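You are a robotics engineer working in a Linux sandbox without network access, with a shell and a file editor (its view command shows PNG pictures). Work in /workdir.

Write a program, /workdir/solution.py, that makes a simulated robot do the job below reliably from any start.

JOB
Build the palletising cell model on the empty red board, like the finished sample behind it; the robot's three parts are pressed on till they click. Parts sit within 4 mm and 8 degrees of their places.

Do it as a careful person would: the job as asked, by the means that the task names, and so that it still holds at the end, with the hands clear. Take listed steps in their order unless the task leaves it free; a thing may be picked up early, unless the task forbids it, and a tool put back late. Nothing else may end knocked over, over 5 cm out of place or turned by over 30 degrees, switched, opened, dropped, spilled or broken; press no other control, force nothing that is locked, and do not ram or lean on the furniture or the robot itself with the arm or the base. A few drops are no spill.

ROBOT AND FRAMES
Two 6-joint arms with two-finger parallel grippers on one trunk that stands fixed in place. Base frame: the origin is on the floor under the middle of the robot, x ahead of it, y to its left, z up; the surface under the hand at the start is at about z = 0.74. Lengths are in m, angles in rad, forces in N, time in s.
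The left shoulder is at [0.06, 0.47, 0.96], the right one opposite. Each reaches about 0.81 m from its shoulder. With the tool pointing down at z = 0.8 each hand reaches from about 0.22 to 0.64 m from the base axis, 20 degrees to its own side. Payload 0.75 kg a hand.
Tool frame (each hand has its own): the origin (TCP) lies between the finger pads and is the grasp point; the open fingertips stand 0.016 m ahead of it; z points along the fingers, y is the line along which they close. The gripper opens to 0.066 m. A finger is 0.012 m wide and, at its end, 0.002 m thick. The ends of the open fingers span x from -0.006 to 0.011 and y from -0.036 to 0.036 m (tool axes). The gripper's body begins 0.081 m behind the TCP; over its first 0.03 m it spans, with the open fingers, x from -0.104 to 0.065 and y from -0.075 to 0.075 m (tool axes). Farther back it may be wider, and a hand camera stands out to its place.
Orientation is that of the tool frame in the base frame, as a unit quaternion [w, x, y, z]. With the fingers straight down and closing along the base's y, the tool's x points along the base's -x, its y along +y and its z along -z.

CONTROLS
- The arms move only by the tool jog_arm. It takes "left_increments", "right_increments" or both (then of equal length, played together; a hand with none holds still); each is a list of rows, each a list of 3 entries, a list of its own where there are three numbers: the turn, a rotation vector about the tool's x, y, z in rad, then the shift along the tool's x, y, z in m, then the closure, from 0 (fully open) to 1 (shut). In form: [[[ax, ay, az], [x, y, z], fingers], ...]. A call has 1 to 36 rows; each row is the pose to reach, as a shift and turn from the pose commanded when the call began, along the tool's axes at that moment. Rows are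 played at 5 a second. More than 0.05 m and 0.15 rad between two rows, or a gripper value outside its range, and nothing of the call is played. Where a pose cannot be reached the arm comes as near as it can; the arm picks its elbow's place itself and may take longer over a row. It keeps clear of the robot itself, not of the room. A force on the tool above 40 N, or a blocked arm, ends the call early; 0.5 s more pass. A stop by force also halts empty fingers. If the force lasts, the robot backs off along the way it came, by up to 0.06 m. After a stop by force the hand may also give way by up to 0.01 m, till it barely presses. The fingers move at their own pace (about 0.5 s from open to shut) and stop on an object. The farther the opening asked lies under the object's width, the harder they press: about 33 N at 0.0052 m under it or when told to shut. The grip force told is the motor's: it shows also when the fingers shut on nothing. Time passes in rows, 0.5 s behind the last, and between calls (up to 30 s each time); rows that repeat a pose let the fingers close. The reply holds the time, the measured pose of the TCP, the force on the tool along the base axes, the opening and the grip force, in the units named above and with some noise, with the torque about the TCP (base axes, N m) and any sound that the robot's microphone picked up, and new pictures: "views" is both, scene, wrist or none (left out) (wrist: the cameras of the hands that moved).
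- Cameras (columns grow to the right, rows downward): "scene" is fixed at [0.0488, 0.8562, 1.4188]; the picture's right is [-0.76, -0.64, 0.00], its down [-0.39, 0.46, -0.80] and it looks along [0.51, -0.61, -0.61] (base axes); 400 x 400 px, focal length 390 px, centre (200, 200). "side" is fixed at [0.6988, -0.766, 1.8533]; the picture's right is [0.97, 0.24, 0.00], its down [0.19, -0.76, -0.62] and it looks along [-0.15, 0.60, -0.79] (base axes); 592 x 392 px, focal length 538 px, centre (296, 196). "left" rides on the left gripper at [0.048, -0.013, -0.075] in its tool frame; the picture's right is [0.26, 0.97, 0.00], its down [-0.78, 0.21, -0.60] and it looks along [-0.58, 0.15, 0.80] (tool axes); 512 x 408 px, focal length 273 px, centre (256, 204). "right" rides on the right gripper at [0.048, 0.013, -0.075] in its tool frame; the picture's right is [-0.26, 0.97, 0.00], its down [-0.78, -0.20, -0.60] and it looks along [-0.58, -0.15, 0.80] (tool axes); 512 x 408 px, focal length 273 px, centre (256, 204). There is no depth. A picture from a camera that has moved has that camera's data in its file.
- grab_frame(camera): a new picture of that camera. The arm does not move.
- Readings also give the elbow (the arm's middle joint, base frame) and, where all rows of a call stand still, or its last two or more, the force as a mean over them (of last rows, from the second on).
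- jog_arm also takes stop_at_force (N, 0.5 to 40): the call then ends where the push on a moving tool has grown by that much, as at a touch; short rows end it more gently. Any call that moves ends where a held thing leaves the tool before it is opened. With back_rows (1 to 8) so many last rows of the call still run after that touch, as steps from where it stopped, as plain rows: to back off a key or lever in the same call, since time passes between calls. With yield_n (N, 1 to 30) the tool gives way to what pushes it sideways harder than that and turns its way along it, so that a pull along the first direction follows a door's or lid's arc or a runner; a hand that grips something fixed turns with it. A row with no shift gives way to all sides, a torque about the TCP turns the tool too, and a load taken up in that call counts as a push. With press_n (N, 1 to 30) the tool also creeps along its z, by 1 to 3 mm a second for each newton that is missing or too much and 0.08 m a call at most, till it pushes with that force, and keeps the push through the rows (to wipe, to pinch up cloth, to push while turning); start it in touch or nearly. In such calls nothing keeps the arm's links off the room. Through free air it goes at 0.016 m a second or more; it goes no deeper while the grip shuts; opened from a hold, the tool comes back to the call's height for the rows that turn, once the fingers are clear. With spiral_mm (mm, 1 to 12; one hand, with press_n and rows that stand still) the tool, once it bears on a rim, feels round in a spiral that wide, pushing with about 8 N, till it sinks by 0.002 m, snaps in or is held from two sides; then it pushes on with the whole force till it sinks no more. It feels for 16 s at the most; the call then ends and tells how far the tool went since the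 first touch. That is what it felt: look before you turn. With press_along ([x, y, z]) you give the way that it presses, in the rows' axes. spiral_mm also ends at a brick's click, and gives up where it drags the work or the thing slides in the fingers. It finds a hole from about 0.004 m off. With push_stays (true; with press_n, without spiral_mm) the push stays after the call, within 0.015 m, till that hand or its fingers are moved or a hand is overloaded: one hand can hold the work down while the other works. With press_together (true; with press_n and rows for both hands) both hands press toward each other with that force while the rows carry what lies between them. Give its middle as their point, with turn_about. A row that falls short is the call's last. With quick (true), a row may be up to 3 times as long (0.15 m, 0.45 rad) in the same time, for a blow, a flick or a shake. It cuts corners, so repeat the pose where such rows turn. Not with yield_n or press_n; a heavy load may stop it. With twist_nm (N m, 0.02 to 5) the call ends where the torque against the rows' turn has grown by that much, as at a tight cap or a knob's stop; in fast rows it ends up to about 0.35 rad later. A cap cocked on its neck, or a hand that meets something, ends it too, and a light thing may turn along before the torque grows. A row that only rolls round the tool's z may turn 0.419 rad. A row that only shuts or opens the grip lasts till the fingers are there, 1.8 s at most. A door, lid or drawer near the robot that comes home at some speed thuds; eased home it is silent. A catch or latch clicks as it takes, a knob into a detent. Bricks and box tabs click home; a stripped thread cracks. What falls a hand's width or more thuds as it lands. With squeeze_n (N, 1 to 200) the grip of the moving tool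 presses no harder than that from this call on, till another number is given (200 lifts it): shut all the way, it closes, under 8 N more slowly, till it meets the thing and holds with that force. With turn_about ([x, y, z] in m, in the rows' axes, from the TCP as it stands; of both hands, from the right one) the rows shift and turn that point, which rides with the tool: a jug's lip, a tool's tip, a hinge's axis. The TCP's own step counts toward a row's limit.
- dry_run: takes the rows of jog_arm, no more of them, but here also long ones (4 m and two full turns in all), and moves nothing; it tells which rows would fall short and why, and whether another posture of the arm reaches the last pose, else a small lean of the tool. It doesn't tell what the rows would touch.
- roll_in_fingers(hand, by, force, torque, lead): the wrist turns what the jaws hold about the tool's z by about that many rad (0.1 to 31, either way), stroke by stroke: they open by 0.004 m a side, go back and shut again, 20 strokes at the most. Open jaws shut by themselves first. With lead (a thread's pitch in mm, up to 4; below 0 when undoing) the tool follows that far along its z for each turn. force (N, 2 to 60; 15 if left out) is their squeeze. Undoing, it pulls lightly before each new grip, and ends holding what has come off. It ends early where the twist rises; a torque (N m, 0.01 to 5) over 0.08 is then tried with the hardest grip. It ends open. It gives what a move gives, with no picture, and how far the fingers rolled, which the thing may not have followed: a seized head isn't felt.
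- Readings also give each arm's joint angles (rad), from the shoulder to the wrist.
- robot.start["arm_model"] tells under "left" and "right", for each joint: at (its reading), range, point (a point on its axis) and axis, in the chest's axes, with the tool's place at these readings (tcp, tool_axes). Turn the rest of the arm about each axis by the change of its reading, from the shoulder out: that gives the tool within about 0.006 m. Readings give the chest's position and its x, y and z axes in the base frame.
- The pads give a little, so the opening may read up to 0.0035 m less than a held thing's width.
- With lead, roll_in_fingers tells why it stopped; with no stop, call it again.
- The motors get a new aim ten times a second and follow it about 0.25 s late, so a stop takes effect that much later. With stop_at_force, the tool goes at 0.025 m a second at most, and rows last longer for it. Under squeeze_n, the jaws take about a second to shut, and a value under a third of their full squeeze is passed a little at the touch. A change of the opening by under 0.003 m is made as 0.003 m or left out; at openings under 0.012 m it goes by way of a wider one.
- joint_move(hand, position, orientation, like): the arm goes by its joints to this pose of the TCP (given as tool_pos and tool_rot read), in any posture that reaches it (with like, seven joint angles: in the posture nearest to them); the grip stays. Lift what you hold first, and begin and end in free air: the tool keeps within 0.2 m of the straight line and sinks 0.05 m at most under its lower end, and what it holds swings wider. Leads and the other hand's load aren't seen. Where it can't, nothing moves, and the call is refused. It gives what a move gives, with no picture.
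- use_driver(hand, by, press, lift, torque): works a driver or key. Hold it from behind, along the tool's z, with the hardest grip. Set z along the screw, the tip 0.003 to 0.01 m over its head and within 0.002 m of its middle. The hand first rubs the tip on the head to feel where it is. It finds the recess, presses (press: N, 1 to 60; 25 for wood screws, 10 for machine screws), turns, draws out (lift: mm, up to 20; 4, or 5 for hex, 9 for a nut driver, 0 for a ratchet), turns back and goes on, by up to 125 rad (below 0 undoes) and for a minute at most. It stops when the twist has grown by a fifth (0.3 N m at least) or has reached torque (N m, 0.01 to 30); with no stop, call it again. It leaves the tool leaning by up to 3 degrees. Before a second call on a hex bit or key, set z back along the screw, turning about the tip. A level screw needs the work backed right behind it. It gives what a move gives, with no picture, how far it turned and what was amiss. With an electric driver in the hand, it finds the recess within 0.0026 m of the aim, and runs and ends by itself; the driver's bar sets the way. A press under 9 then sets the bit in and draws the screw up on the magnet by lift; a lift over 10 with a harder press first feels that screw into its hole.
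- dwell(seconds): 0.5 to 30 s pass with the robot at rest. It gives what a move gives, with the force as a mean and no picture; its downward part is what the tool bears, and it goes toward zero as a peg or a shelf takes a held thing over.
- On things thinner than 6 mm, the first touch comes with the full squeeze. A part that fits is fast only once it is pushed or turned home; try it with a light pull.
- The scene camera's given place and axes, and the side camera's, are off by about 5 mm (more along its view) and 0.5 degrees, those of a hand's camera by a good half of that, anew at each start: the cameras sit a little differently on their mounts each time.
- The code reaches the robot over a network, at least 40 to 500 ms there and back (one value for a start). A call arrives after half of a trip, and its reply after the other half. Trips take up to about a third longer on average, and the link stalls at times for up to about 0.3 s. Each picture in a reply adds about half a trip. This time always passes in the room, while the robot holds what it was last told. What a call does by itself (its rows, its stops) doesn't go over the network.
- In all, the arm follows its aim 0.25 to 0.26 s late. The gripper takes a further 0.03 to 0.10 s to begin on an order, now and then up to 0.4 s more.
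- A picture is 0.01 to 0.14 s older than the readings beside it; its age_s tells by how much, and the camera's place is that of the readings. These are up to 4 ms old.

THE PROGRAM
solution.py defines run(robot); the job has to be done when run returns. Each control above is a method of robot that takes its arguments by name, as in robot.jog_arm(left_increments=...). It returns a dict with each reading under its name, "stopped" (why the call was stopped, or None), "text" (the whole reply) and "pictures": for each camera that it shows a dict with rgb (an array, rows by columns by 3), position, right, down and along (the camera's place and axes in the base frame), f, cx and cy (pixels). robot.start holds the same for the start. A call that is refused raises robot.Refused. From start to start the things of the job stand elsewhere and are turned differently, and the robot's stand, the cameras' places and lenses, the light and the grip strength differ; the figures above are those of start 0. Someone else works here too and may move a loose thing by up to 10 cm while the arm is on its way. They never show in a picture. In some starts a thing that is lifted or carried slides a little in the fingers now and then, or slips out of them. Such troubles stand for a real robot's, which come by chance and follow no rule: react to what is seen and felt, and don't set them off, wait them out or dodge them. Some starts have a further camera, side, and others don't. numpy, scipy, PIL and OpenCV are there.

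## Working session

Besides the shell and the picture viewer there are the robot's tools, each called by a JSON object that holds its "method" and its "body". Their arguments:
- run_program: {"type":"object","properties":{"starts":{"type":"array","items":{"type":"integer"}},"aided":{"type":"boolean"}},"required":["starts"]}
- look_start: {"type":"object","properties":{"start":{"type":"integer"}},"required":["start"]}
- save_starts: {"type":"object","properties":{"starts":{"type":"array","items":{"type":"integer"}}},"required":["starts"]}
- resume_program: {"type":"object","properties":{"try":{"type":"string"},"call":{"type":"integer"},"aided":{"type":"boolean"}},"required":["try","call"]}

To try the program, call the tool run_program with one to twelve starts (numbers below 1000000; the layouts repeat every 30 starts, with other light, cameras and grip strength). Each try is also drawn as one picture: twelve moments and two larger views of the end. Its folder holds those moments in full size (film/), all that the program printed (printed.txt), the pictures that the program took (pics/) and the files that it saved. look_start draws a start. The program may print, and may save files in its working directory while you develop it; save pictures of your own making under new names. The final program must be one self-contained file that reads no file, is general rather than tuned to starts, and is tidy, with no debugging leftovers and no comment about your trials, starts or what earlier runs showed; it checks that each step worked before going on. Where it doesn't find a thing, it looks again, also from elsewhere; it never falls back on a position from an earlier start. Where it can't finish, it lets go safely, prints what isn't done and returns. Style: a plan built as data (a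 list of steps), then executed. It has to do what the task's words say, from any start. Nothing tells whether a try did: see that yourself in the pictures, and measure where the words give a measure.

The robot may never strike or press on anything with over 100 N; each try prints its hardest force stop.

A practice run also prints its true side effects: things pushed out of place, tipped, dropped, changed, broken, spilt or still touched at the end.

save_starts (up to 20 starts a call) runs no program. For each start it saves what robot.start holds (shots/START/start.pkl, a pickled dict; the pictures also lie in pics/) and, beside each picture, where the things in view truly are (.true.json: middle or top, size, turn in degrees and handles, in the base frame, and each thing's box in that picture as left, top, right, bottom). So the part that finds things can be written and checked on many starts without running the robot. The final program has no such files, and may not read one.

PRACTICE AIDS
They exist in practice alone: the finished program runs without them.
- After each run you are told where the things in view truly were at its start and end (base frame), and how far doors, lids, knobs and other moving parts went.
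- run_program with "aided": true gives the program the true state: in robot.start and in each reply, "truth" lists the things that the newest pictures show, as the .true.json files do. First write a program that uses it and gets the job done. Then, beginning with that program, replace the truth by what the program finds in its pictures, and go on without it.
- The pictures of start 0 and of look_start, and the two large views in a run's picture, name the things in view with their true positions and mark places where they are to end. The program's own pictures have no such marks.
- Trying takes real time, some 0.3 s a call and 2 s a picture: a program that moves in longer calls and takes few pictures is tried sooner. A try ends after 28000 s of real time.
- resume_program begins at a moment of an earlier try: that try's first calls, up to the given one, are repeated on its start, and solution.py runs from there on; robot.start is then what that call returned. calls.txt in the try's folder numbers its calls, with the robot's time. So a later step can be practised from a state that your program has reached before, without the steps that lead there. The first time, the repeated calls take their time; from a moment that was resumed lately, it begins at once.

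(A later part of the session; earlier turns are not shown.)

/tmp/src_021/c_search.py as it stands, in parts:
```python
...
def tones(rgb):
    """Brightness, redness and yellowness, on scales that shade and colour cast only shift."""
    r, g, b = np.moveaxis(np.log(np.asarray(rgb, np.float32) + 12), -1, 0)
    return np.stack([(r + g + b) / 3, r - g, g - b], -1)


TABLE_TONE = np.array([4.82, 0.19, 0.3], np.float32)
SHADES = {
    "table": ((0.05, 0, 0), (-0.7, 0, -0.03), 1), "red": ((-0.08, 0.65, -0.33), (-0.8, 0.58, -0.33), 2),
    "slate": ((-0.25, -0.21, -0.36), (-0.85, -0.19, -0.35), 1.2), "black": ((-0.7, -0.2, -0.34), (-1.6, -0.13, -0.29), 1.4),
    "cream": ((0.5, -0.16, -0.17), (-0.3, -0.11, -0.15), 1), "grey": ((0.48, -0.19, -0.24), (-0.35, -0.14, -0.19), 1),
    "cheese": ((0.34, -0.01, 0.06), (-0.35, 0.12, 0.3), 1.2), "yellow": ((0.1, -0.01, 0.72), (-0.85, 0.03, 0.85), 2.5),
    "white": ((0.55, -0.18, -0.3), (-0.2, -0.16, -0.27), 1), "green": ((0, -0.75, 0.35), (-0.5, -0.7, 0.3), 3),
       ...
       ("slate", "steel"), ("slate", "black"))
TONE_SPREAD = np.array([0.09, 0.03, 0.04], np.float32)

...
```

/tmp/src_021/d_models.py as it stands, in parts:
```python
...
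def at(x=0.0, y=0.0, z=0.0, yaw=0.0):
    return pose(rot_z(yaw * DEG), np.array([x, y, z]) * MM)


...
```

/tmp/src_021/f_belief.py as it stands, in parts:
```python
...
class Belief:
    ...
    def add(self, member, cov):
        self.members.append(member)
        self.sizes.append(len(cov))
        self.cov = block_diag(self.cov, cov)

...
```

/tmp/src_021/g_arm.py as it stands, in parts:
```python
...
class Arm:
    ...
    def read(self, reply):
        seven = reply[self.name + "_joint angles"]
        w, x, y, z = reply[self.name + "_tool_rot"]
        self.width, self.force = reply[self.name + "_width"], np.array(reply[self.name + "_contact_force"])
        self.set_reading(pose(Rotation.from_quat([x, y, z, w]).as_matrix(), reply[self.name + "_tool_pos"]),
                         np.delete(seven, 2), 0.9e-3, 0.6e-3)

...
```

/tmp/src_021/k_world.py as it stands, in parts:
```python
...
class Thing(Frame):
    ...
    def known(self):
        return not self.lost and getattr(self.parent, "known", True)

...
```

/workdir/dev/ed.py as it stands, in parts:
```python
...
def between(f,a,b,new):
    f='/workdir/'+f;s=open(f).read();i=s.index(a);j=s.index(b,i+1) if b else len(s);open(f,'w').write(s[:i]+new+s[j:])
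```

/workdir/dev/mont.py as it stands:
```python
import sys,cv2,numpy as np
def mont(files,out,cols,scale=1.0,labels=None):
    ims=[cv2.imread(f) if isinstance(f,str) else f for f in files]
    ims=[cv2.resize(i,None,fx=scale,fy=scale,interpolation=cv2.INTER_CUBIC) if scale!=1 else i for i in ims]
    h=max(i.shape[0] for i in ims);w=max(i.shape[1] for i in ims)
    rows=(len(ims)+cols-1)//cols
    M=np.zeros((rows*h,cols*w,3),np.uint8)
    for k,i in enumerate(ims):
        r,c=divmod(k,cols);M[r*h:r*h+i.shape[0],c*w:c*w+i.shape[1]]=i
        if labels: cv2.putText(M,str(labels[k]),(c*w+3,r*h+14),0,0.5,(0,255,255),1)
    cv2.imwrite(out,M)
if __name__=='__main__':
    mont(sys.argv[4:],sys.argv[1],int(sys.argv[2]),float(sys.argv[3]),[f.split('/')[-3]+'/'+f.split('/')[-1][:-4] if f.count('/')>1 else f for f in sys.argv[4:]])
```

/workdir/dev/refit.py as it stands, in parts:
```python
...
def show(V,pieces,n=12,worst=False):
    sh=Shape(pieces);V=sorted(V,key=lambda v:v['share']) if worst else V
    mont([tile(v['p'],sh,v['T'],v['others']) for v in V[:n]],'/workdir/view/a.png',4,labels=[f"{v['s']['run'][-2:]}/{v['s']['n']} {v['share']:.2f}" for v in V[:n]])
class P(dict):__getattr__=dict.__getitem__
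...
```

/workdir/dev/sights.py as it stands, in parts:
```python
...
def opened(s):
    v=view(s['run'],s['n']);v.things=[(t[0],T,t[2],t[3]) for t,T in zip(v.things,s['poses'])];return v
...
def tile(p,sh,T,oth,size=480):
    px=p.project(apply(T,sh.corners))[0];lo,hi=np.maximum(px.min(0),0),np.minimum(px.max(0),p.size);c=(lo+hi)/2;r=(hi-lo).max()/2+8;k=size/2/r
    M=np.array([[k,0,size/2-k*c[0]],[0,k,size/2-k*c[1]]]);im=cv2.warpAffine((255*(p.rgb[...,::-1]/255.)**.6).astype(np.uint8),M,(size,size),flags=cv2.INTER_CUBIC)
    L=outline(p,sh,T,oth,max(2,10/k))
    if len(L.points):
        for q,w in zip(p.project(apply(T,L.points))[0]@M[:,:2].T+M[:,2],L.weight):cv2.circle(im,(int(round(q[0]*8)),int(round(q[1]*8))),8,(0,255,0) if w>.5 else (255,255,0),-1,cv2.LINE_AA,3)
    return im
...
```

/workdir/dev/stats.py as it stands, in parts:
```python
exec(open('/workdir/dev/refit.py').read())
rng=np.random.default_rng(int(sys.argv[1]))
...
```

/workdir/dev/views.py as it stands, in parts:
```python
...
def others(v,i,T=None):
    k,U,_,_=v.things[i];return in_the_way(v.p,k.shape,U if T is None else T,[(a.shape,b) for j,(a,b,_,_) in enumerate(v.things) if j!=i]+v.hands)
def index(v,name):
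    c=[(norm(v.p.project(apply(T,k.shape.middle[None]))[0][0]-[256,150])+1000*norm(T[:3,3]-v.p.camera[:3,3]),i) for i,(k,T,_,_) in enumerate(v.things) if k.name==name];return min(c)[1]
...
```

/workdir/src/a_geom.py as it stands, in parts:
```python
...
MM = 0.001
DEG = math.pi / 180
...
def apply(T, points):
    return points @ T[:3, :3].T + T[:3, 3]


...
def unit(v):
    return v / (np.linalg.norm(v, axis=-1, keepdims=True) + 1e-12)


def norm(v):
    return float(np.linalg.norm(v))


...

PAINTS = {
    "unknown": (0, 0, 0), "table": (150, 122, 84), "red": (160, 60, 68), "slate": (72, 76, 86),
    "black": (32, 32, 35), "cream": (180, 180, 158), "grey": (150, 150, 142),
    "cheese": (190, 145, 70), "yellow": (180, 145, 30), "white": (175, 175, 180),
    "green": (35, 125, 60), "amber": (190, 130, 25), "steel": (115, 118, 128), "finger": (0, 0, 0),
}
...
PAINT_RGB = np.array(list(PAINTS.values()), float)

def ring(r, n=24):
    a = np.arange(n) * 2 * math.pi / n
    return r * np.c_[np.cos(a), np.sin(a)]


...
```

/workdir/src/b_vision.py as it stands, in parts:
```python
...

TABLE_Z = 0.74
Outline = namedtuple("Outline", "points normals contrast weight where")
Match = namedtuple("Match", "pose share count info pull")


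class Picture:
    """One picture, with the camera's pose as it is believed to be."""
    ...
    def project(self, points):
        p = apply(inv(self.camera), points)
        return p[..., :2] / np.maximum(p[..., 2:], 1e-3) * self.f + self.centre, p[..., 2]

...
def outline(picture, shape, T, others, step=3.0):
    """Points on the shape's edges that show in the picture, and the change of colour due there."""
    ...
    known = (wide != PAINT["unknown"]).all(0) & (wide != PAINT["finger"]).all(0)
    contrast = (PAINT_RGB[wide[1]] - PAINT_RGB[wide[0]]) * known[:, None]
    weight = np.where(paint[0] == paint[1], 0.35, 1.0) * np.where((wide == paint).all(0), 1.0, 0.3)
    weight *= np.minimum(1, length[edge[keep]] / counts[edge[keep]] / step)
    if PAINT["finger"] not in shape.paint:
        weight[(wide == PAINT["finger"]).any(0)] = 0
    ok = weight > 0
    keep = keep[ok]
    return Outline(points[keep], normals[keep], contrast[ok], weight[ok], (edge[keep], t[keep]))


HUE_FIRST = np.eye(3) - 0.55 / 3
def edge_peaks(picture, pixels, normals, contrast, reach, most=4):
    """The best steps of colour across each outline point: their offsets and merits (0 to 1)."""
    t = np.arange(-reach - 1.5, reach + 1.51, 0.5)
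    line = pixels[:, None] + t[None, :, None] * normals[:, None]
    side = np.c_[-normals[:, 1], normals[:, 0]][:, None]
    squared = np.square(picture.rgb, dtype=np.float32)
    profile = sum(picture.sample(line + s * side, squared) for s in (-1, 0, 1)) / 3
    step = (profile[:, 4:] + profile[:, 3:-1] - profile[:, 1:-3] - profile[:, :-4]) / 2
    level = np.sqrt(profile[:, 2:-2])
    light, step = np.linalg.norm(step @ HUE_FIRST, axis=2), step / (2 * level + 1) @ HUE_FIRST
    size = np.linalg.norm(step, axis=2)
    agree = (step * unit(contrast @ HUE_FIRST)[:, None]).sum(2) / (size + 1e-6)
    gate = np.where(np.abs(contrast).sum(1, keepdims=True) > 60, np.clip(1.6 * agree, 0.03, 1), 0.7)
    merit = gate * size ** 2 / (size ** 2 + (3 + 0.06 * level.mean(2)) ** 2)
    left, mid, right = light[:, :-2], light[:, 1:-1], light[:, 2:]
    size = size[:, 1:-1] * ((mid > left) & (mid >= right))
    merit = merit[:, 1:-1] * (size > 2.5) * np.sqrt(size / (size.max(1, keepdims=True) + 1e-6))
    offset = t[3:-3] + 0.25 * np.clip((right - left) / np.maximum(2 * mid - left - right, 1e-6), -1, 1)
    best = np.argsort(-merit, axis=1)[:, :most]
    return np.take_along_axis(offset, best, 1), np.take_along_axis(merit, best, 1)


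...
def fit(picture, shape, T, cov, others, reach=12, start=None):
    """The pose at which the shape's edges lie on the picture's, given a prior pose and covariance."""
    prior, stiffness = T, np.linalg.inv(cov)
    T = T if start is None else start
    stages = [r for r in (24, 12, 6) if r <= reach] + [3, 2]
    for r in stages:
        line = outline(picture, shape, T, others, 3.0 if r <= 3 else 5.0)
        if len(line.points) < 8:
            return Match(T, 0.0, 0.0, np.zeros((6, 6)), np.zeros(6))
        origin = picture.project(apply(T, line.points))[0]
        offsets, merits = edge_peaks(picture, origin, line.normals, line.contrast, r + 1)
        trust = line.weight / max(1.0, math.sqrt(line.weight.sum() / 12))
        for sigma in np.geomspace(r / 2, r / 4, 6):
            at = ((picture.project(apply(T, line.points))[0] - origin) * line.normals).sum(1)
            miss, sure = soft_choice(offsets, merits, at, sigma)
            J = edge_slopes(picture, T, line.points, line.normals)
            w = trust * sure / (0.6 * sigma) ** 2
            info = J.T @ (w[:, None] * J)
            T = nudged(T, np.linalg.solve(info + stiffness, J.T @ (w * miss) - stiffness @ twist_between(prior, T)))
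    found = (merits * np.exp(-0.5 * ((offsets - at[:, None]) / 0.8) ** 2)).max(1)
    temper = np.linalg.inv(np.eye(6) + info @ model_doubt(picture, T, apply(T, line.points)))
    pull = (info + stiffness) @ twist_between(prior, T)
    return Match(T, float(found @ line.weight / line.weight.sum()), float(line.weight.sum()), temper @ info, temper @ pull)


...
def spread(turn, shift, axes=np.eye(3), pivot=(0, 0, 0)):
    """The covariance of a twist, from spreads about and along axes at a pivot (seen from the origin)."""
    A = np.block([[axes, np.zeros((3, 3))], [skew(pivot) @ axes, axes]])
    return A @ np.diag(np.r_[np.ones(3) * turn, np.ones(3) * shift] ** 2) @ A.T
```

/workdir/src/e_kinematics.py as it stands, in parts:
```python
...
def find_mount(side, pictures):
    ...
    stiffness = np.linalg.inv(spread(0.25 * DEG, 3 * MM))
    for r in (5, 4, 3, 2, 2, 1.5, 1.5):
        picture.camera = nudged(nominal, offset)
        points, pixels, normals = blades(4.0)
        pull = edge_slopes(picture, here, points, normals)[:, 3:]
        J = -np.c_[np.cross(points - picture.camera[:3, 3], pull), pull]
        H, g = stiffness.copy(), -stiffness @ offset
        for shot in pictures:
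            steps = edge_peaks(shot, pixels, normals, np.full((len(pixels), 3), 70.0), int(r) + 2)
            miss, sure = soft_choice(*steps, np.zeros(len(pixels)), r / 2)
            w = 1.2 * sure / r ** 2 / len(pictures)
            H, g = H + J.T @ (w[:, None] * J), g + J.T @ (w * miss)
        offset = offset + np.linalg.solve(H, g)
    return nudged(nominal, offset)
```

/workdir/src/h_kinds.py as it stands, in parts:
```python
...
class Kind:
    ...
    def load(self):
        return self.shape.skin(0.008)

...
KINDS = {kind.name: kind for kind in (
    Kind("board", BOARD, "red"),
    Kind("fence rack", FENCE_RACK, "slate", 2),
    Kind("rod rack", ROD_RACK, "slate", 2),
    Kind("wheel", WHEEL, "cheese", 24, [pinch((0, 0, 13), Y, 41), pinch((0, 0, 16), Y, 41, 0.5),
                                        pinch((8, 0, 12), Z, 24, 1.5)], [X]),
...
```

```bash
cd /workdir && export OMP_NUM_THREADS=1 OPENBLAS_NUM_THREADS=1 && cat > /tmp/b.py <<'E'
exec(open('/workdir/dev/core.py').read())
D=[d for i in(0,1) for d in pickle.load(open(f'/tmp/st{i}.pkl','rb'))];N=list(PAINTS)
def score(d,mode):
    f=(d['m']*np.exp(-.5*(d['o']/.8)**2)).max(1);a,b=d['pa'];w=d['w']
    same=a==b;c=np.linalg.norm((PAINT_RGB[a]-PAINT_RGB[b])@HUE_FIRST,axis=1)*(a>0)*(b>0)
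    if mode==0:return f@w/w.sum()
    e=np.clip(.36+c/200,0,.8)
    if mode==1:return (f-.15)@(w*(e-.15))/((e-.15)**2@w)
    if mode==2:return f@w/(e@w)
    if mode==3:return f@(w*e)/(e**2@w)
    if mode==4:
        f=np.minimum(f/e,1);return f@w/w.sum()
    if mode==5:
        f=np.minimum(f/e,1);return f@(w*e)/(w@e)
for mode in range(6):
    print('mode',mode)
    t=np.array([score(d,mode) for d in D if d['true']]);f=np.array([score(d,mode) for d in D if not d['true']])
    th=np.percentile(t,[0,1,3,10,50]);print(' true',th,'false above',[(f>x).mean().round(3) for x in th])
    if mode in(2,5):
      for k in sorted({d['kind'] for d in D}):
        print('  ',k,np.percentile([score(d,mode) for d in D if d['kind']==k and d['true']],[0,5,25,50]),np.percentile([score(d,mode) for d in D if d['kind']==k and not d['true']],[50,75,95,100]))
L=sorted([d for d in D if d['true']],key=lambda d:score(d,5))[:14]
print([(d['kind'],d['s'],round(score(d,5),2),round(d['w'].sum())) for d in L])
E
python /tmp/b.py
```

```text
mode 0
 true [0.28 0.36 0.38 0.44 0.66] false above [np.float64(0.266), np.float64(0.172), np.float64(0.16), np.float64(0.111), np.float64(0.02)]
mode 1
 true [0.29 0.39 0.43 0.64 1.06] false above [np.float64(0.251), np.float64(0.196), np.float64(0.183), np.float64(0.107), np.float64(0.015)]
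mode 2
 true [0.46 0.57 0.65 0.75 1.05] false above [np.float64(0.274), np.float64(0.184), np.float64(0.151), np.float64(0.092), np.float64(0.016)]
   base [0.64 0.65 0.76 0.85] [0.26 0.34 0.5  0.82]
   beacon [0.88 0.9  1.06 1.08] [0.11 0.23 0.37 0.82]
   board [0.79 0.81 0.89 0.95] [0.32 0.47 0.76 0.79]
   cabinet [0.82 0.9  1.09 1.13] [0.32 0.5  0.72 0.79]
   fence [0.55 0.56 0.75 0.98] [0.41 0.63 1.01 1.12]
   fence rack [0.71 0.82 0.9  1.01] [0.52 0.68 0.95 1.04]
   forearm [0.65 0.91 0.97 1.04] [0.33 0.53 0.77 0.86]
   pallet [0.73 0.83 0.94 1.09] [0.39 0.64 0.8  0.93]
   post [0.69 0.79 1.1  1.21] [0.3  0.5  1.17 1.41]
   rod rack [0.63 0.7  0.81 1.01] [0.37 0.7  0.85 1.06]
   upper arm [0.46 0.58 0.77 1.01] [0.2  0.29 0.5  0.66]
   wheel [0.72 0.75 0.98 1.16] [0.1  0.21 0.59 0.86]
mode 3
 true [0.45 0.55 0.59 0.73 1.05] false above [np.float64(0.265), np.float64(0.186), np.float64(0.171), np.float64(0.11), np.float64(0.015)]
mode 4
 true [0.42 0.52 0.56 0.64 0.85] false above [np.float64(0.252), np.float64(0.155), np.float64(0.121), np.float64(0.074), np.float64(0.014)]
mode 5
 true [0.41 0.5  0.54 0.64 0.86] false above [np.float64(0.241), np.float64(0.174), np.float64(0.146), np.float64(0.086), np.float64(0.015)]
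   base [0.54 0.55 0.63 0.69] [0.23 0.3  0.43 0.68]
   beacon [0.81 0.83 0.91 0.93] [0.11 0.22 0.33 0.62]
   board [0.7  0.71 0.79 0.84] [0.28 0.43 0.69 0.71]
   cabinet [0.71 0.76 0.88 0.9 ] [0.26 0.41 0.56 0.69]
   fence [0.5  0.5  0.56 0.86] [0.34 0.55 0.85 0.93]
   fence rack [0.67 0.7  0.77 0.84] [0.46 0.57 0.73 0.81]
   forearm [0.57 0.66 0.81 0.83] [0.28 0.43 0.6  0.68]
   pallet [0.62 0.67 0.86 0.91] [0.32 0.52 0.68 0.82]
   post [0.59 0.68 0.89 0.95] [0.22 0.4  0.93 0.98]
   rod rack [0.54 0.6  0.72 0.83] [0.35 0.59 0.73 0.82]
   upper arm [0.41 0.47 0.64 0.81] [0.17 0.24 0.41 0.51]
   wheel [0.62 0.63 0.8  0.9 ] [0.09 0.18 0.51 0.7 ]
[('upper arm', ('021_start54', 158, 'left'), np.float64(0.41), 244), ('upper arm', ('021_start54', 113, None), np.float64(0.47), 45), ('upper arm', ('021_start54', 155, 'left'), np.float64(0.48), 233), ('fence', ('021_start46', 157, 'right'), np.float64(0.5), 230), ('upper arm', ('021_start54', 153, 'right'), np.float64(0.5), 169), ('fence', ('021_start46', 151, None), np.float64(0.5), 204), ('fence', ('021_start46', 169, None), np.float64(0.5), 199), ('fence', ('021_start46', 185, None), np.float64(0.52), 197), ('fence', ('021_start46', 149, 'right'), np.float64(0.52), 227), ('fence', ('021_start46', 213, None), np.float64(0.52), 181), ('fence', ('021_start41', 141, 'right'), np.float64(0.53), 211), ('base', ('021_start54', 89, 'right'), np.float64(0.54), 306), ('fence', ('021_start41', 149, 'right'), np.float64(0.54), 209), ('base', ('021_start41', 88, 'left'), np.float64(0.54), 283)]
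```

```bash
cd /workdir && export OMP_NUM_THREADS=1 OPENBLAS_NUM_THREADS=1 && cat > /tmp/c.py <<'E'
exec(open('/workdir/dev/refit.py').read())
want=[('upper arm','021_start54',158),('upper arm','021_start54',113),('upper arm','021_start54',153),('fence','021_start46',157),('fence','021_start46',151),('fence','021_start46',213),('fence','021_start41',141),('base','021_start54',89),('base','021_start41',88)]
ims=[]
for k,r,n in want:
    s=[s for s in S if s['kind']==k and s['run']==r and s['n']==n][0];v=opened(s);oth=others(v,s['i']);sh=KINDS[k].shape
    T=fit(v.p,sh,s['T'],spread(1*DEG,1.5*MM),oth,6).pose;p=v.p;size=600
    px=p.project(apply(T,sh.corners))[0];lo,hi=np.maximum(px.min(0),0),np.minimum(px.max(0),p.size);c=(lo+hi)/2;r_=(hi-lo).max()/2+8;kk=size/2/r_
    M=np.array([[kk,0,size/2-kk*c[0]],[0,kk,size/2-kk*c[1]]]);im=cv2.warpAffine((255*(p.rgb[...,::-1]/255.)**.7).astype(np.uint8),M,(size,size),flags=cv2.INTER_CUBIC)
    L=outline(p,sh,T,oth,3.);px=p.project(apply(T,L.points))[0];o,m=edge_peaks(p,px,L.normals,L.contrast,3);f=(m*np.exp(-.5*(o/.8)**2)).max(1)
    for q,w,x in zip(px@M[:,:2].T+M[:,2],L.weight,f):cv2.circle(im,(int(round(q[0]*8)),int(round(q[1]*8))),14 if w>.5 else 8,(0,255,0) if x>.4 else (0,0,255),-1,cv2.LINE_AA,3)
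    ims.append(im)
mont(ims,'/workdir/view/a.png',3)
E
python /tmp/c.py
```

```text
(no output)
```

View /workdir/view/a.png

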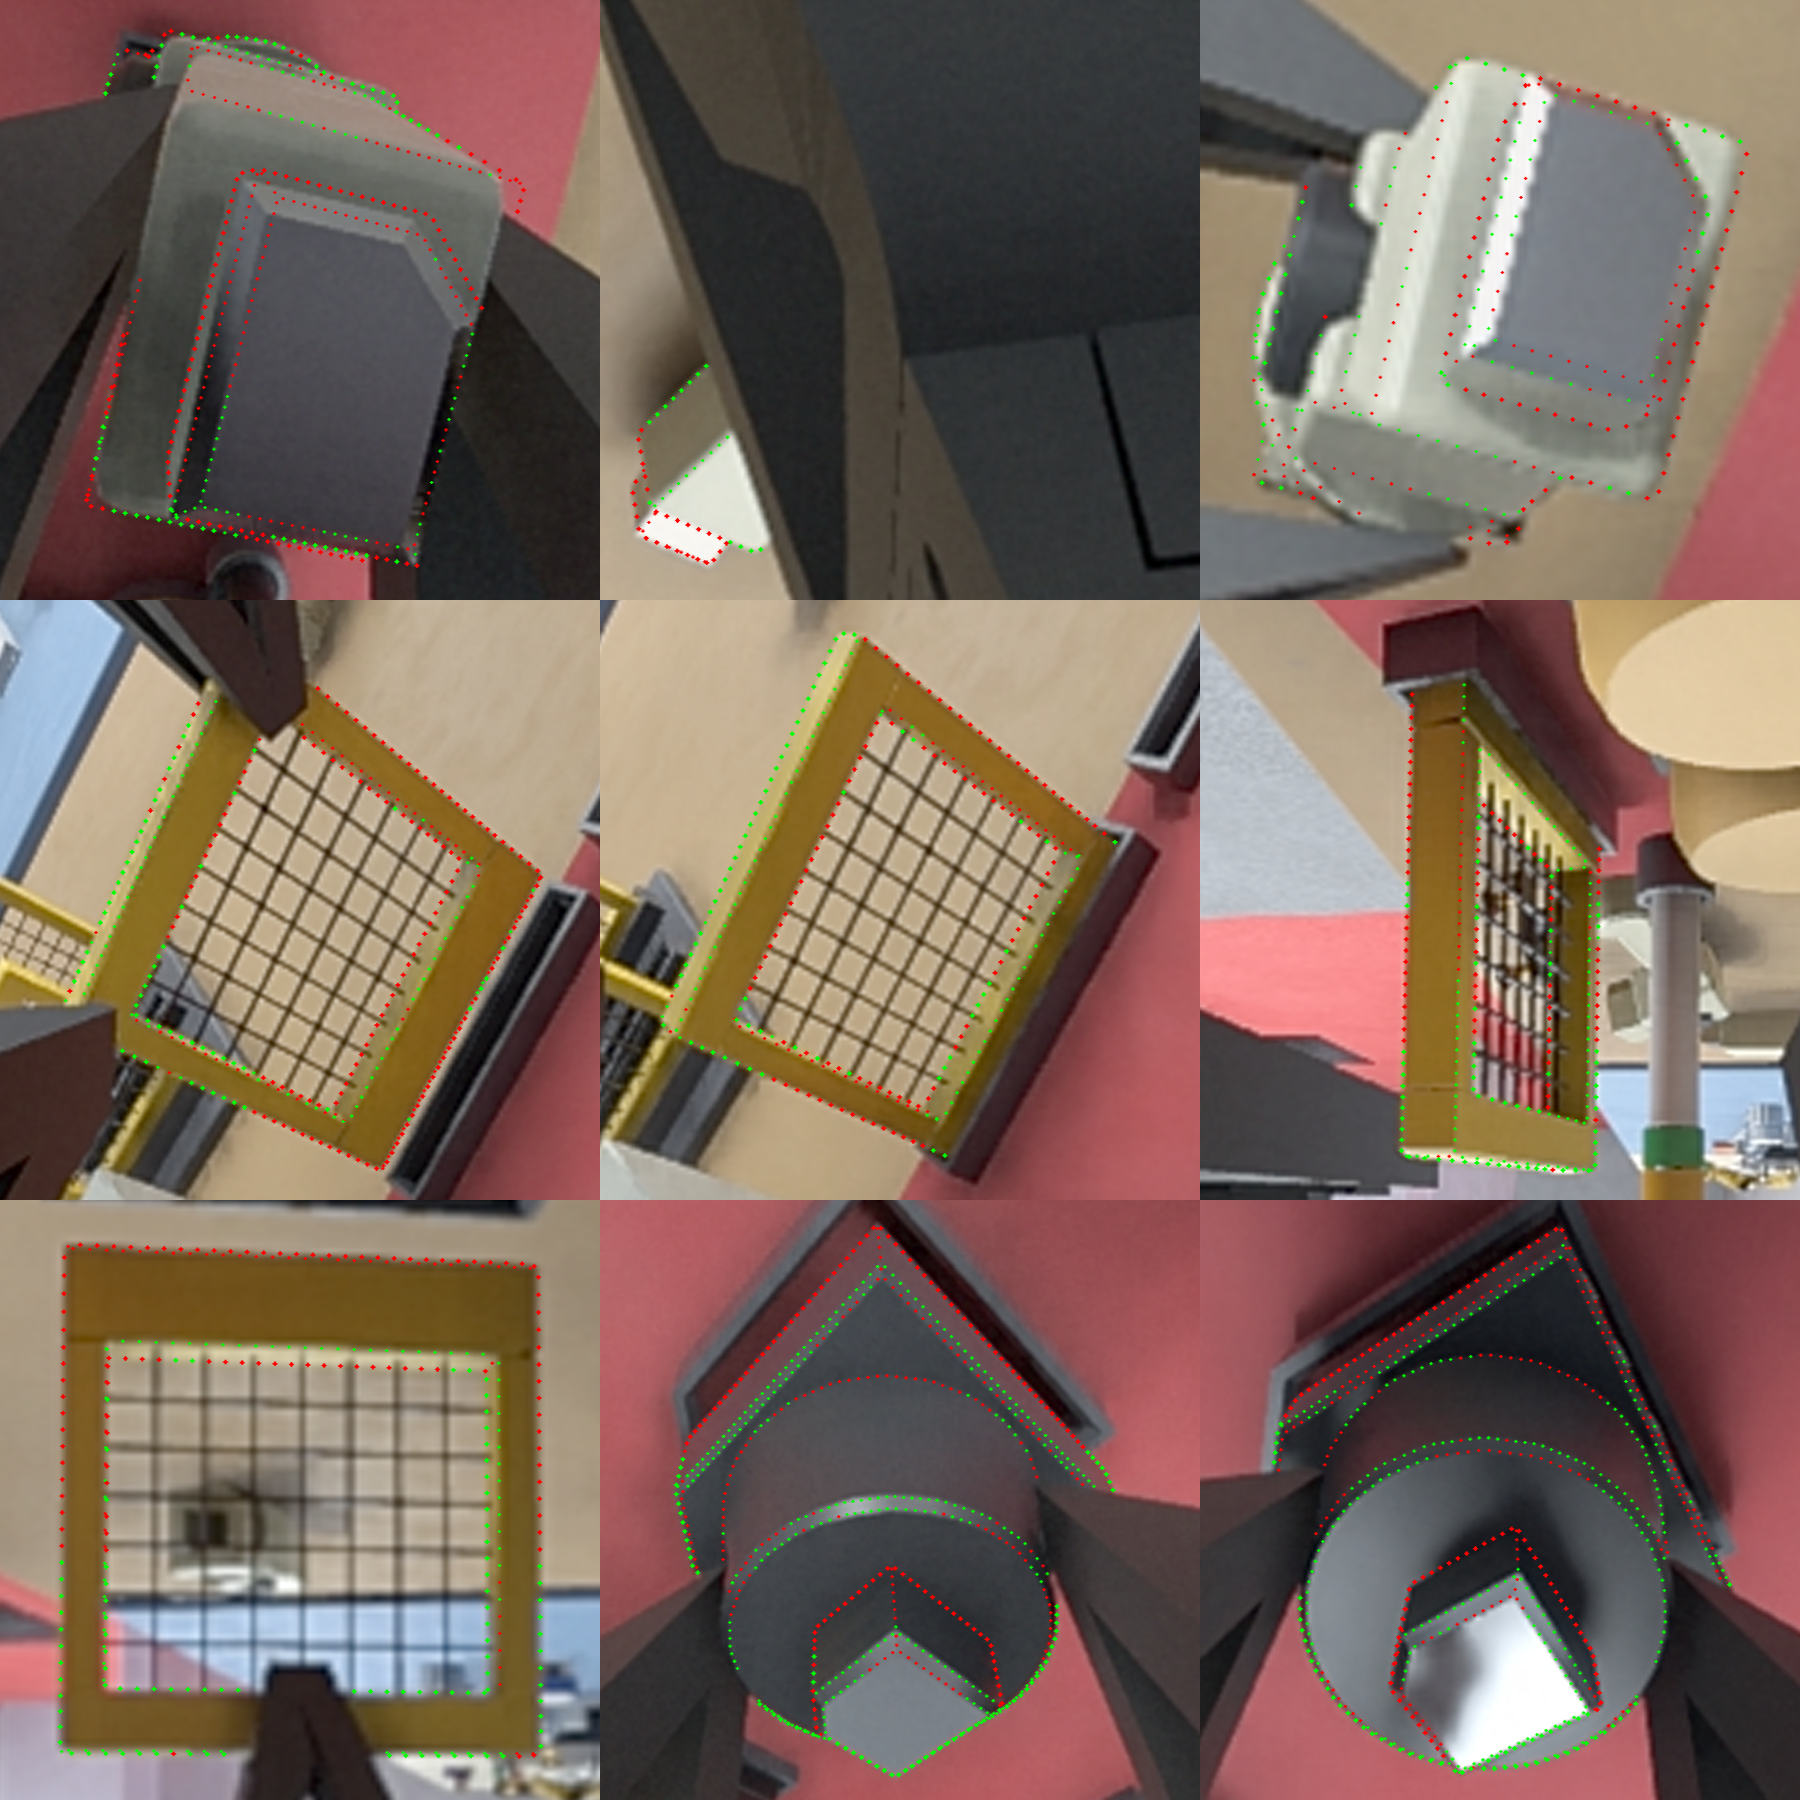

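```bash
cd /workdir && export OMP_NUM_THREADS=1 OPENBLAS_NUM_THREADS=1 && cp -r src /tmp/src_022a && cat > /tmp/e.py <<'E'
exec(open('/workdir/dev/ed.py').read())
import re
c=open('/workdir/src/c_search.py').read()
a=c.index('TABLE_TONE =');b=c.index('KIN = (')
shades=c[a:b];open('/workdir/src/c_search.py','w').write(c[:a]+c[b:])
between('a_geom','PAINTS = {','def ring(','''# Brightness, redness and yellowness of each paint, counted from the table's: lit, shaded, and how much it varies.
PAINTS = {
    "unknown": ((0, 0, 0), (0, 0, 0), 0), "finger": ((0, 0, 0), (0, 0, 0), 0),
    "table": ((0.05, 0, 0), (-0.7, 0, -0.03), 1), "red": ((-0.08, 0.65, -0.33), (-0.8, 0.58, -0.33), 2),
    "slate": ((-0.25, -0.21, -0.36), (-0.85, -0.19, -0.35), 1.2), "black": ((-0.7, -0.2, -0.34), (-1.6, -0.13, -0.29), 1.4),
    "cream": ((0.5, -0.16, -0.17), (-0.3, -0.11, -0.15), 1), "grey": ((0.48, -0.19, -0.24), (-0.35, -0.14, -0.19), 1),
    "cheese": ((0.34, -0.01, 0.06), (-0.35, 0.12, 0.3), 1.2), "yellow": ((0.1, -0.01, 0.72), (-0.85, 0.03, 0.85), 2.5),
    "white": ((0.55, -0.18, -0.3), (-0.2, -0.16, -0.27), 1), "green": ((0, -0.75, 0.35), (-0.5, -0.7, 0.3), 3),
    "amber": ((0.1, 0.17, 0.7), (-0.4, 0.25, 0.8), 2), "steel": ((0.4, -0.2, -0.33), (-0.5, -0.19, -0.33), 1.2),
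}
PAINT = {name: i for i, name in enumerate(PAINTS)}


''')
E
cat dev/ed.py; grep -n "PAINT_RGB\|SHADES\|HUE_FIRST\|canvas\|== 0" src/*.py | head -30
```

```text
def sub(f,a,b,n=1):
    f='/workdir/'+f;s=open(f).read();assert s.count(a)>=1,(f,a);open(f,'w').write(s.replace(a,b) if n==0 else s.replace(a,b,n))
def between(f,a,b,new):
    f='/workdir/'+f;s=open(f).read();i=s.index(a);j=s.index(b,i+1) if b else len(s);open(f,'w').write(s[:i]+new+s[j:])
src/a_geom.py:106:PAINT_RGB = np.array(list(PAINTS.values()), float)
src/b_vision.py:76:    real = apart & (gap.min(0) < 1.5 * MM) & (d.min(0) > depth[keep] - 1.5 * MM) & (index == 0).any(0)
src/b_vision.py:80:    contrast = (PAINT_RGB[wide[1]] - PAINT_RGB[wide[0]]) * known[:, None]
src/b_vision.py:90:HUE_FIRST = np.eye(3) - 0.55 / 3
src/b_vision.py:102:    light, step = np.linalg.norm(step @ HUE_FIRST, axis=2), step / (2 * level + 1) @ HUE_FIRST
src/b_vision.py:104:    agree = (step * unit(contrast @ HUE_FIRST)[:, None]).sum(2) / (size + 1e-6)
src/c_search.py:12:SHADES = {
src/c_search.py:42:    for paint, (lit, shaded, wider) in SHADES.items():
src/c_search.py:54:def sketch(picture, scene, canvas, corner=(0, 0)):
src/c_search.py:55:    """Paints a scene of (shape, pose) on the canvas, far pieces first."""
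src/c_search.py:64:        cv2.fillConvexPoly(canvas, cv2.convexHull(pixels), int(paint), cv2.LINE_8, 3)
src/c_search.py:65:    return canvas
src/c_search.py:100:        shown = (sketch(picture, nearer, np.zeros_like(self.paints)) == 0) & ~self.covered
src/c_search.py:111:            rim = (cv2.dilate(drawn, np.ones((7, 7), np.uint8)) > 0) & (drawn == 0)
src/e_kinematics.py:93:        keep = (line.weight > 0.7) & (shape.edge_piece[line.where[0]] % 2 == 0)
src/e_kinematics.py:95:        inward = picture.cast(pixels + line.normals[keep], [(shape, here)])[3] == 0
src/l_mover.py:53:                if options[-1][0] == 0:
src/l_mover.py:140:            clear = (self.crowding(poses) == 0) & (self.apart(poses) > 0.04)
```

```bash
cd /workdir && export OMP_NUM_THREADS=1 OPENBLAS_NUM_THREADS=1 && sed -i "s/between('a_geom'/between('src\/a_geom.py'/" /tmp/e.py && cat >> /tmp/e.py <<'E'
sub('src/c_search.py','TONE_SPREAD = np','TABLE_TONE = np.array([4.82, 0.19, 0.3], np.float32)\nTONE_SPREAD = np')
sub('src/c_search.py','in SHADES.items():','in list(PAINTS.items())[2:]:')
sub('src/b_vision.py','"points normals contrast weight where"','"points normals contrast weight due where"')
sub('src/b_vision.py','''TABLE_Z = 0.74
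''','''TABLE_Z = 0.74
TO_TONES = np.array([[1 / 3, 1, 0], [1 / 3, -1, 1], [1 / 3, 0, -1]], np.float32)
TELLING = 1 / np.array([0.25, 0.07, 0.09], np.float32)
PAINT_TONES = np.array([np.add(lit, shaded) / 2 for lit, shaded, _ in PAINTS.values()]) * TELLING
PAINT_TONES[PAINT["table"], 0] = 0
''')
between('src/c_search.py','    r, g, b = np.moveaxis','\n\n\n','    return np.log(np.asarray(rgb, np.float32) + 12) @ TO_TONES')
sub('src/b_vision.py','''    contrast = (PAINT_RGB[wide[1]] - PAINT_RGB[wide[0]]) * known[:, None]
''','''    contrast = (PAINT_TONES[wide[1]] - PAINT_TONES[wide[0]]) * known[:, None]
    contrast[(wide == PAINT["steel"]).any(0), 0] = 0
    due = np.where(known, np.minimum(0.4 + 0.08 * np.linalg.norm(contrast, axis=1), 0.75), 0.55)
''')
sub('src/b_vision.py','contrast[ok], weight[ok], (edge','contrast[ok], weight[ok], due[ok], (edge')
between('src/b_vision.py','    agree = (step *','    merit = gate','''    agree = (unit(change / (level + 12) @ TO_TONES * TELLING) * unit(contrast)[:, None]).sum(2)
    gate = np.where(np.linalg.norm(contrast, axis=1, keepdims=True) > 2.5, np.clip(1.6 * agree, 0.03, 1), 0.7)
''')
sub('src/b_vision.py','''    light, step = np.linalg.norm(step @ HUE_FIRST, axis=2), step / (2 * level + 1) @ HUE_FIRST
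    size = np.linalg.norm(step, axis=2)
''','''    light, change = np.linalg.norm(step @ HUE_FIRST, axis=2), step / (2 * level + 1)
    size = np.linalg.norm(change @ HUE_FIRST, axis=2)
''')
between('src/b_vision.py','    found = (merits *','    temper =','''    leeway = np.hypot(0.8, 0.15 * MM * picture.f / picture.project(apply(T, line.points))[1])
    found = (merits * np.exp(-0.5 * ((offsets - at[:, None]) / leeway[:, None]) ** 2)).max(1)
    share = np.average(np.minimum(found / line.due, 1), weights=line.weight * line.due)
''')
sub('src/b_vision.py','float(found @ line.weight / line.weight.sum())','float(share)')
sub('src/e_kinematics.py','np.full((len(pixels), 3), 70.0)','np.tile(-PAINT_TONES[PAINT["black"]], (len(pixels), 1))')
E
python /tmp/e.py && cat > /tmp/b.py <<'E'
exec(open('/workdir/dev/core.py').read())
D=[d for i in(0,1) for d in pickle.load(open(f'/tmp/st{i}.pkl','rb'))];N=list(PAINTS)
t=np.array([d['share'] for d in D if d['true']]);f=np.array([d['share'] for d in D if not d['true']])
th=np.percentile(t,[0,1,3,10,50]);print(' true',th,'false above',np.array([(f>x).mean() for x in th]))
for k in sorted({d['kind'] for d in D}):
    print('  ',k,np.percentile([d['share'] for d in D if d['kind']==k and d['true']],[0,5,25,50]),np.percentile([d['share'] for d in D if d['kind']==k and not d['true']],[50,75,95,100]))
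L=sorted([d for d in D if d['true']],key=lambda d:d['share'])[:10]
print([(d['kind'],d['s'][0][-2:],d['s'][1],round(d['share'],2),round(d['w'].sum())) for d in L])
T={}
for d in D:
    f=(d['m']*np.exp(-.5*(d['o']/.8)**2)).max(1)
    for a,b,x,w,ix in zip(*d['pa'],f,d['w'],d['ix'].T):
        if w<.31*(.35 if a==b else 1) or a==b:continue
        key=(N[min(a,b)],N[max(a,b)]);T.setdefault(key,([],[]))[0 if d['true'] else 1].append(x)
print('; '.join(f"{key[0]}/{key[1]} {np.mean(a):.2f} {np.mean(b):.2f} c{norm(PAINT_TONES[PAINT[key[0]]]-PAINT_TONES[PAINT[key[1]]]):.0f}" for key,(a,b) in sorted(T.items(),key=lambda x:-len(x[1][0])) if len(a)>400))
E
time (python dev/stats.py 0 & python dev/stats.py 1; wait); python /tmp/b.py
```

```text
 true [0.3  0.53 0.64 0.72 0.87] false above [0.45 0.15 0.08 0.04 0.01]
   base [0.56 0.64 0.72 0.77] [0.24 0.34 0.45 0.63]
   beacon [0.81 0.83 0.9  0.92] [0.14 0.24 0.5  0.64]
   board [0.65 0.67 0.72 0.78] [0.3  0.48 0.66 0.72]
   cabinet [0.65 0.81 0.89 0.9 ] [0.29 0.41 0.57 0.71]
   fence [0.55 0.68 0.83 0.88] [0.44 0.58 0.81 0.91]
   fence rack [0.3  0.69 0.78 0.83] [0.45 0.53 0.71 0.81]
   forearm [0.43 0.68 0.8  0.83] [0.25 0.41 0.56 0.69]
   pallet [0.52 0.7  0.9  0.94] [0.32 0.51 0.68 0.88]
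   post [0.65 0.74 0.89 0.93] [0.25 0.42 0.88 0.94]
   rod rack [0.5  0.59 0.74 0.84] [0.35 0.56 0.71 0.87]
   upper arm [0.64 0.69 0.76 0.83] [0.17 0.3  0.45 0.55]
   wheel [0.72 0.74 0.85 0.89] [0.12 0.21 0.42 0.63]
[('fence rack', '46', 47, 0.3, 75), ('forearm', '54', 163, 0.43, 263), ('rod rack', '54', 102, 0.5, 61), ('rod rack', '41', 116, 0.51, 189), ('pallet', '54', 65, 0.52, 164), ('fence', '54', 117, 0.55, 151), ('base', '46', 235, 0.56, 44), ('forearm', '46', 213, 0.57, 84), ('rod rack', '41', 46, 0.59, 236), ('base', '54', 91, 0.62, 333)]
table/slate 0.72 0.31 c5; red/black 0.76 0.25 c12; table/black 0.78 0.27 c6; red/slate 0.62 0.21 c12; table/cream 0.63 0.16 c3; table/yellow 0.77 0.33 c9; table/grey 0.63 0.18 c3; slate/yellow 0.63 0.38 c13; black/grey 0.91 0.38 c5; table/red 0.80 0.16 c10; red/grey 0.88 0.15 c11; slate/black 0.44 0.26 c2; black/cream 0.84 0.16 c5; black/steel 0.41 0.15 c4; table/cheese 0.49 0.10 c2; red/yellow 0.75 0.34 c15; red/cheese 0.77 0.12 c10; black/cheese 0.87 0.11 c8; unknown/cream 0.49 0.26 c3; unknown/yellow 0.60 0.38 c9; red/cream 0.79 0.14 c11; cream/steel 0.45 0.15 c2; unknown/black 0.59 0.33 c6; grey/white 0.51 0.23 c1; red/amber 0.68 0.13 c13; unknown/grey 0.60 0.41 c3; green/amber 0.84 0.19 c14
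real	0m39.250s
user	1m14.149s
sys	0m0.355s
```

```bash
cd /workdir && export OMP_NUM_THREADS=1 OPENBLAS_NUM_THREADS=1 && cat > /tmp/e.py <<'E'
exec(open('/workdir/dev/ed.py').read())
between('src/b_vision.py','    agree = (unit(change','    merit = gate','''    in_any_light = unit(contrast[:, None] + np.outer([-2, 0, 2], X))
    agree = (unit(change / (level + 12) @ TO_TONES * TELLING) @ in_any_light.swapaxes(1, 2)).max(2)
    gate = np.where(np.linalg.norm(contrast, axis=1, keepdims=True) > 2.2, np.clip(1.6 * agree, 0.03, 1), 0.75)
''')
E
python /tmp/e.py; (python dev/stats.py 0 & python dev/stats.py 1; wait); python /tmp/b.py
sed -i "s/^want=.*/want=[('fence rack','021_start46',47),('forearm','021_start54',163),('rod rack','021_start54',102),('rod rack','021_start41',116),('pallet','021_start54',65),('fence','021_start54',117)]/" /tmp/c.py; python /tmp/c.py
```

```text
 true [0.32 0.6  0.65 0.75 0.89] false above [0.44 0.12 0.09 0.04 0.01]
   base [0.53 0.61 0.68 0.76] [0.25 0.34 0.46 0.84]
   beacon [0.84 0.87 0.92 0.94] [0.15 0.26 0.46 0.65]
   board [0.68 0.71 0.75 0.79] [0.31 0.49 0.67 0.72]
   cabinet [0.8  0.84 0.92 0.96] [0.3  0.44 0.58 0.73]
   fence [0.58 0.68 0.85 0.9 ] [0.49 0.59 0.84 0.92]
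   fence rack [0.32 0.73 0.8  0.84] [0.48 0.57 0.72 0.82]
   forearm [0.72 0.75 0.84 0.87] [0.34 0.45 0.62 0.78]
   pallet [0.58 0.67 0.88 0.93] [0.33 0.52 0.69 0.89]
   post [0.71 0.75 0.82 0.94] [0.23 0.4  0.91 0.98]
   rod rack [0.6  0.65 0.81 0.86] [0.36 0.61 0.77 0.92]
   upper arm [0.69 0.75 0.8  0.88] [0.21 0.31 0.48 0.67]
   wheel [0.79 0.8  0.88 0.93] [0.11 0.15 0.38 0.84]
[('fence rack', '46', 47, 0.32, 78), ('base', '46', 235, 0.53, 45), ('fence', '54', 117, 0.58, 154), ('pallet', '54', 65, 0.58, 164), ('rod rack', '41', 116, 0.6, 192), ('base', '54', 90, 0.6, 111), ('base', '46', 127, 0.61, 147), ('base', '54', 91, 0.62, 333), ('pallet', '46', 106, 0.63, 117), ('base', '41', 99, 0.63, 167)]
table/slate 0.75 0.34 c5; red/black 0.78 0.26 c12; table/black 0.79 0.28 c6; red/slate 0.64 0.22 c12; table/cream 0.77 0.24 c3; table/yellow 0.78 0.36 c9; table/grey 0.77 0.24 c3; slate/yellow 0.67 0.40 c13; black/grey 0.91 0.39 c5; table/red 0.81 0.16 c10; red/grey 0.90 0.16 c11; slate/black 0.50 0.27 c2; black/cream 0.83 0.16 c5; table/cheese 0.65 0.08 c2; black/steel 0.44 0.16 c4; red/yellow 0.76 0.35 c15; red/cheese 0.80 0.12 c10; black/cheese 0.89 0.13 c8; unknown/cream 0.52 0.31 c3; unknown/yellow 0.64 0.41 c9; red/cream 0.79 0.15 c11; cream/steel 0.48 0.16 c2; unknown/black 0.64 0.35 c6; grey/white 0.55 0.24 c1; red/amber 0.70 0.13 c13; unknown/grey 0.64 0.44 c3; green/amber 0.84 0.19 c14
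```

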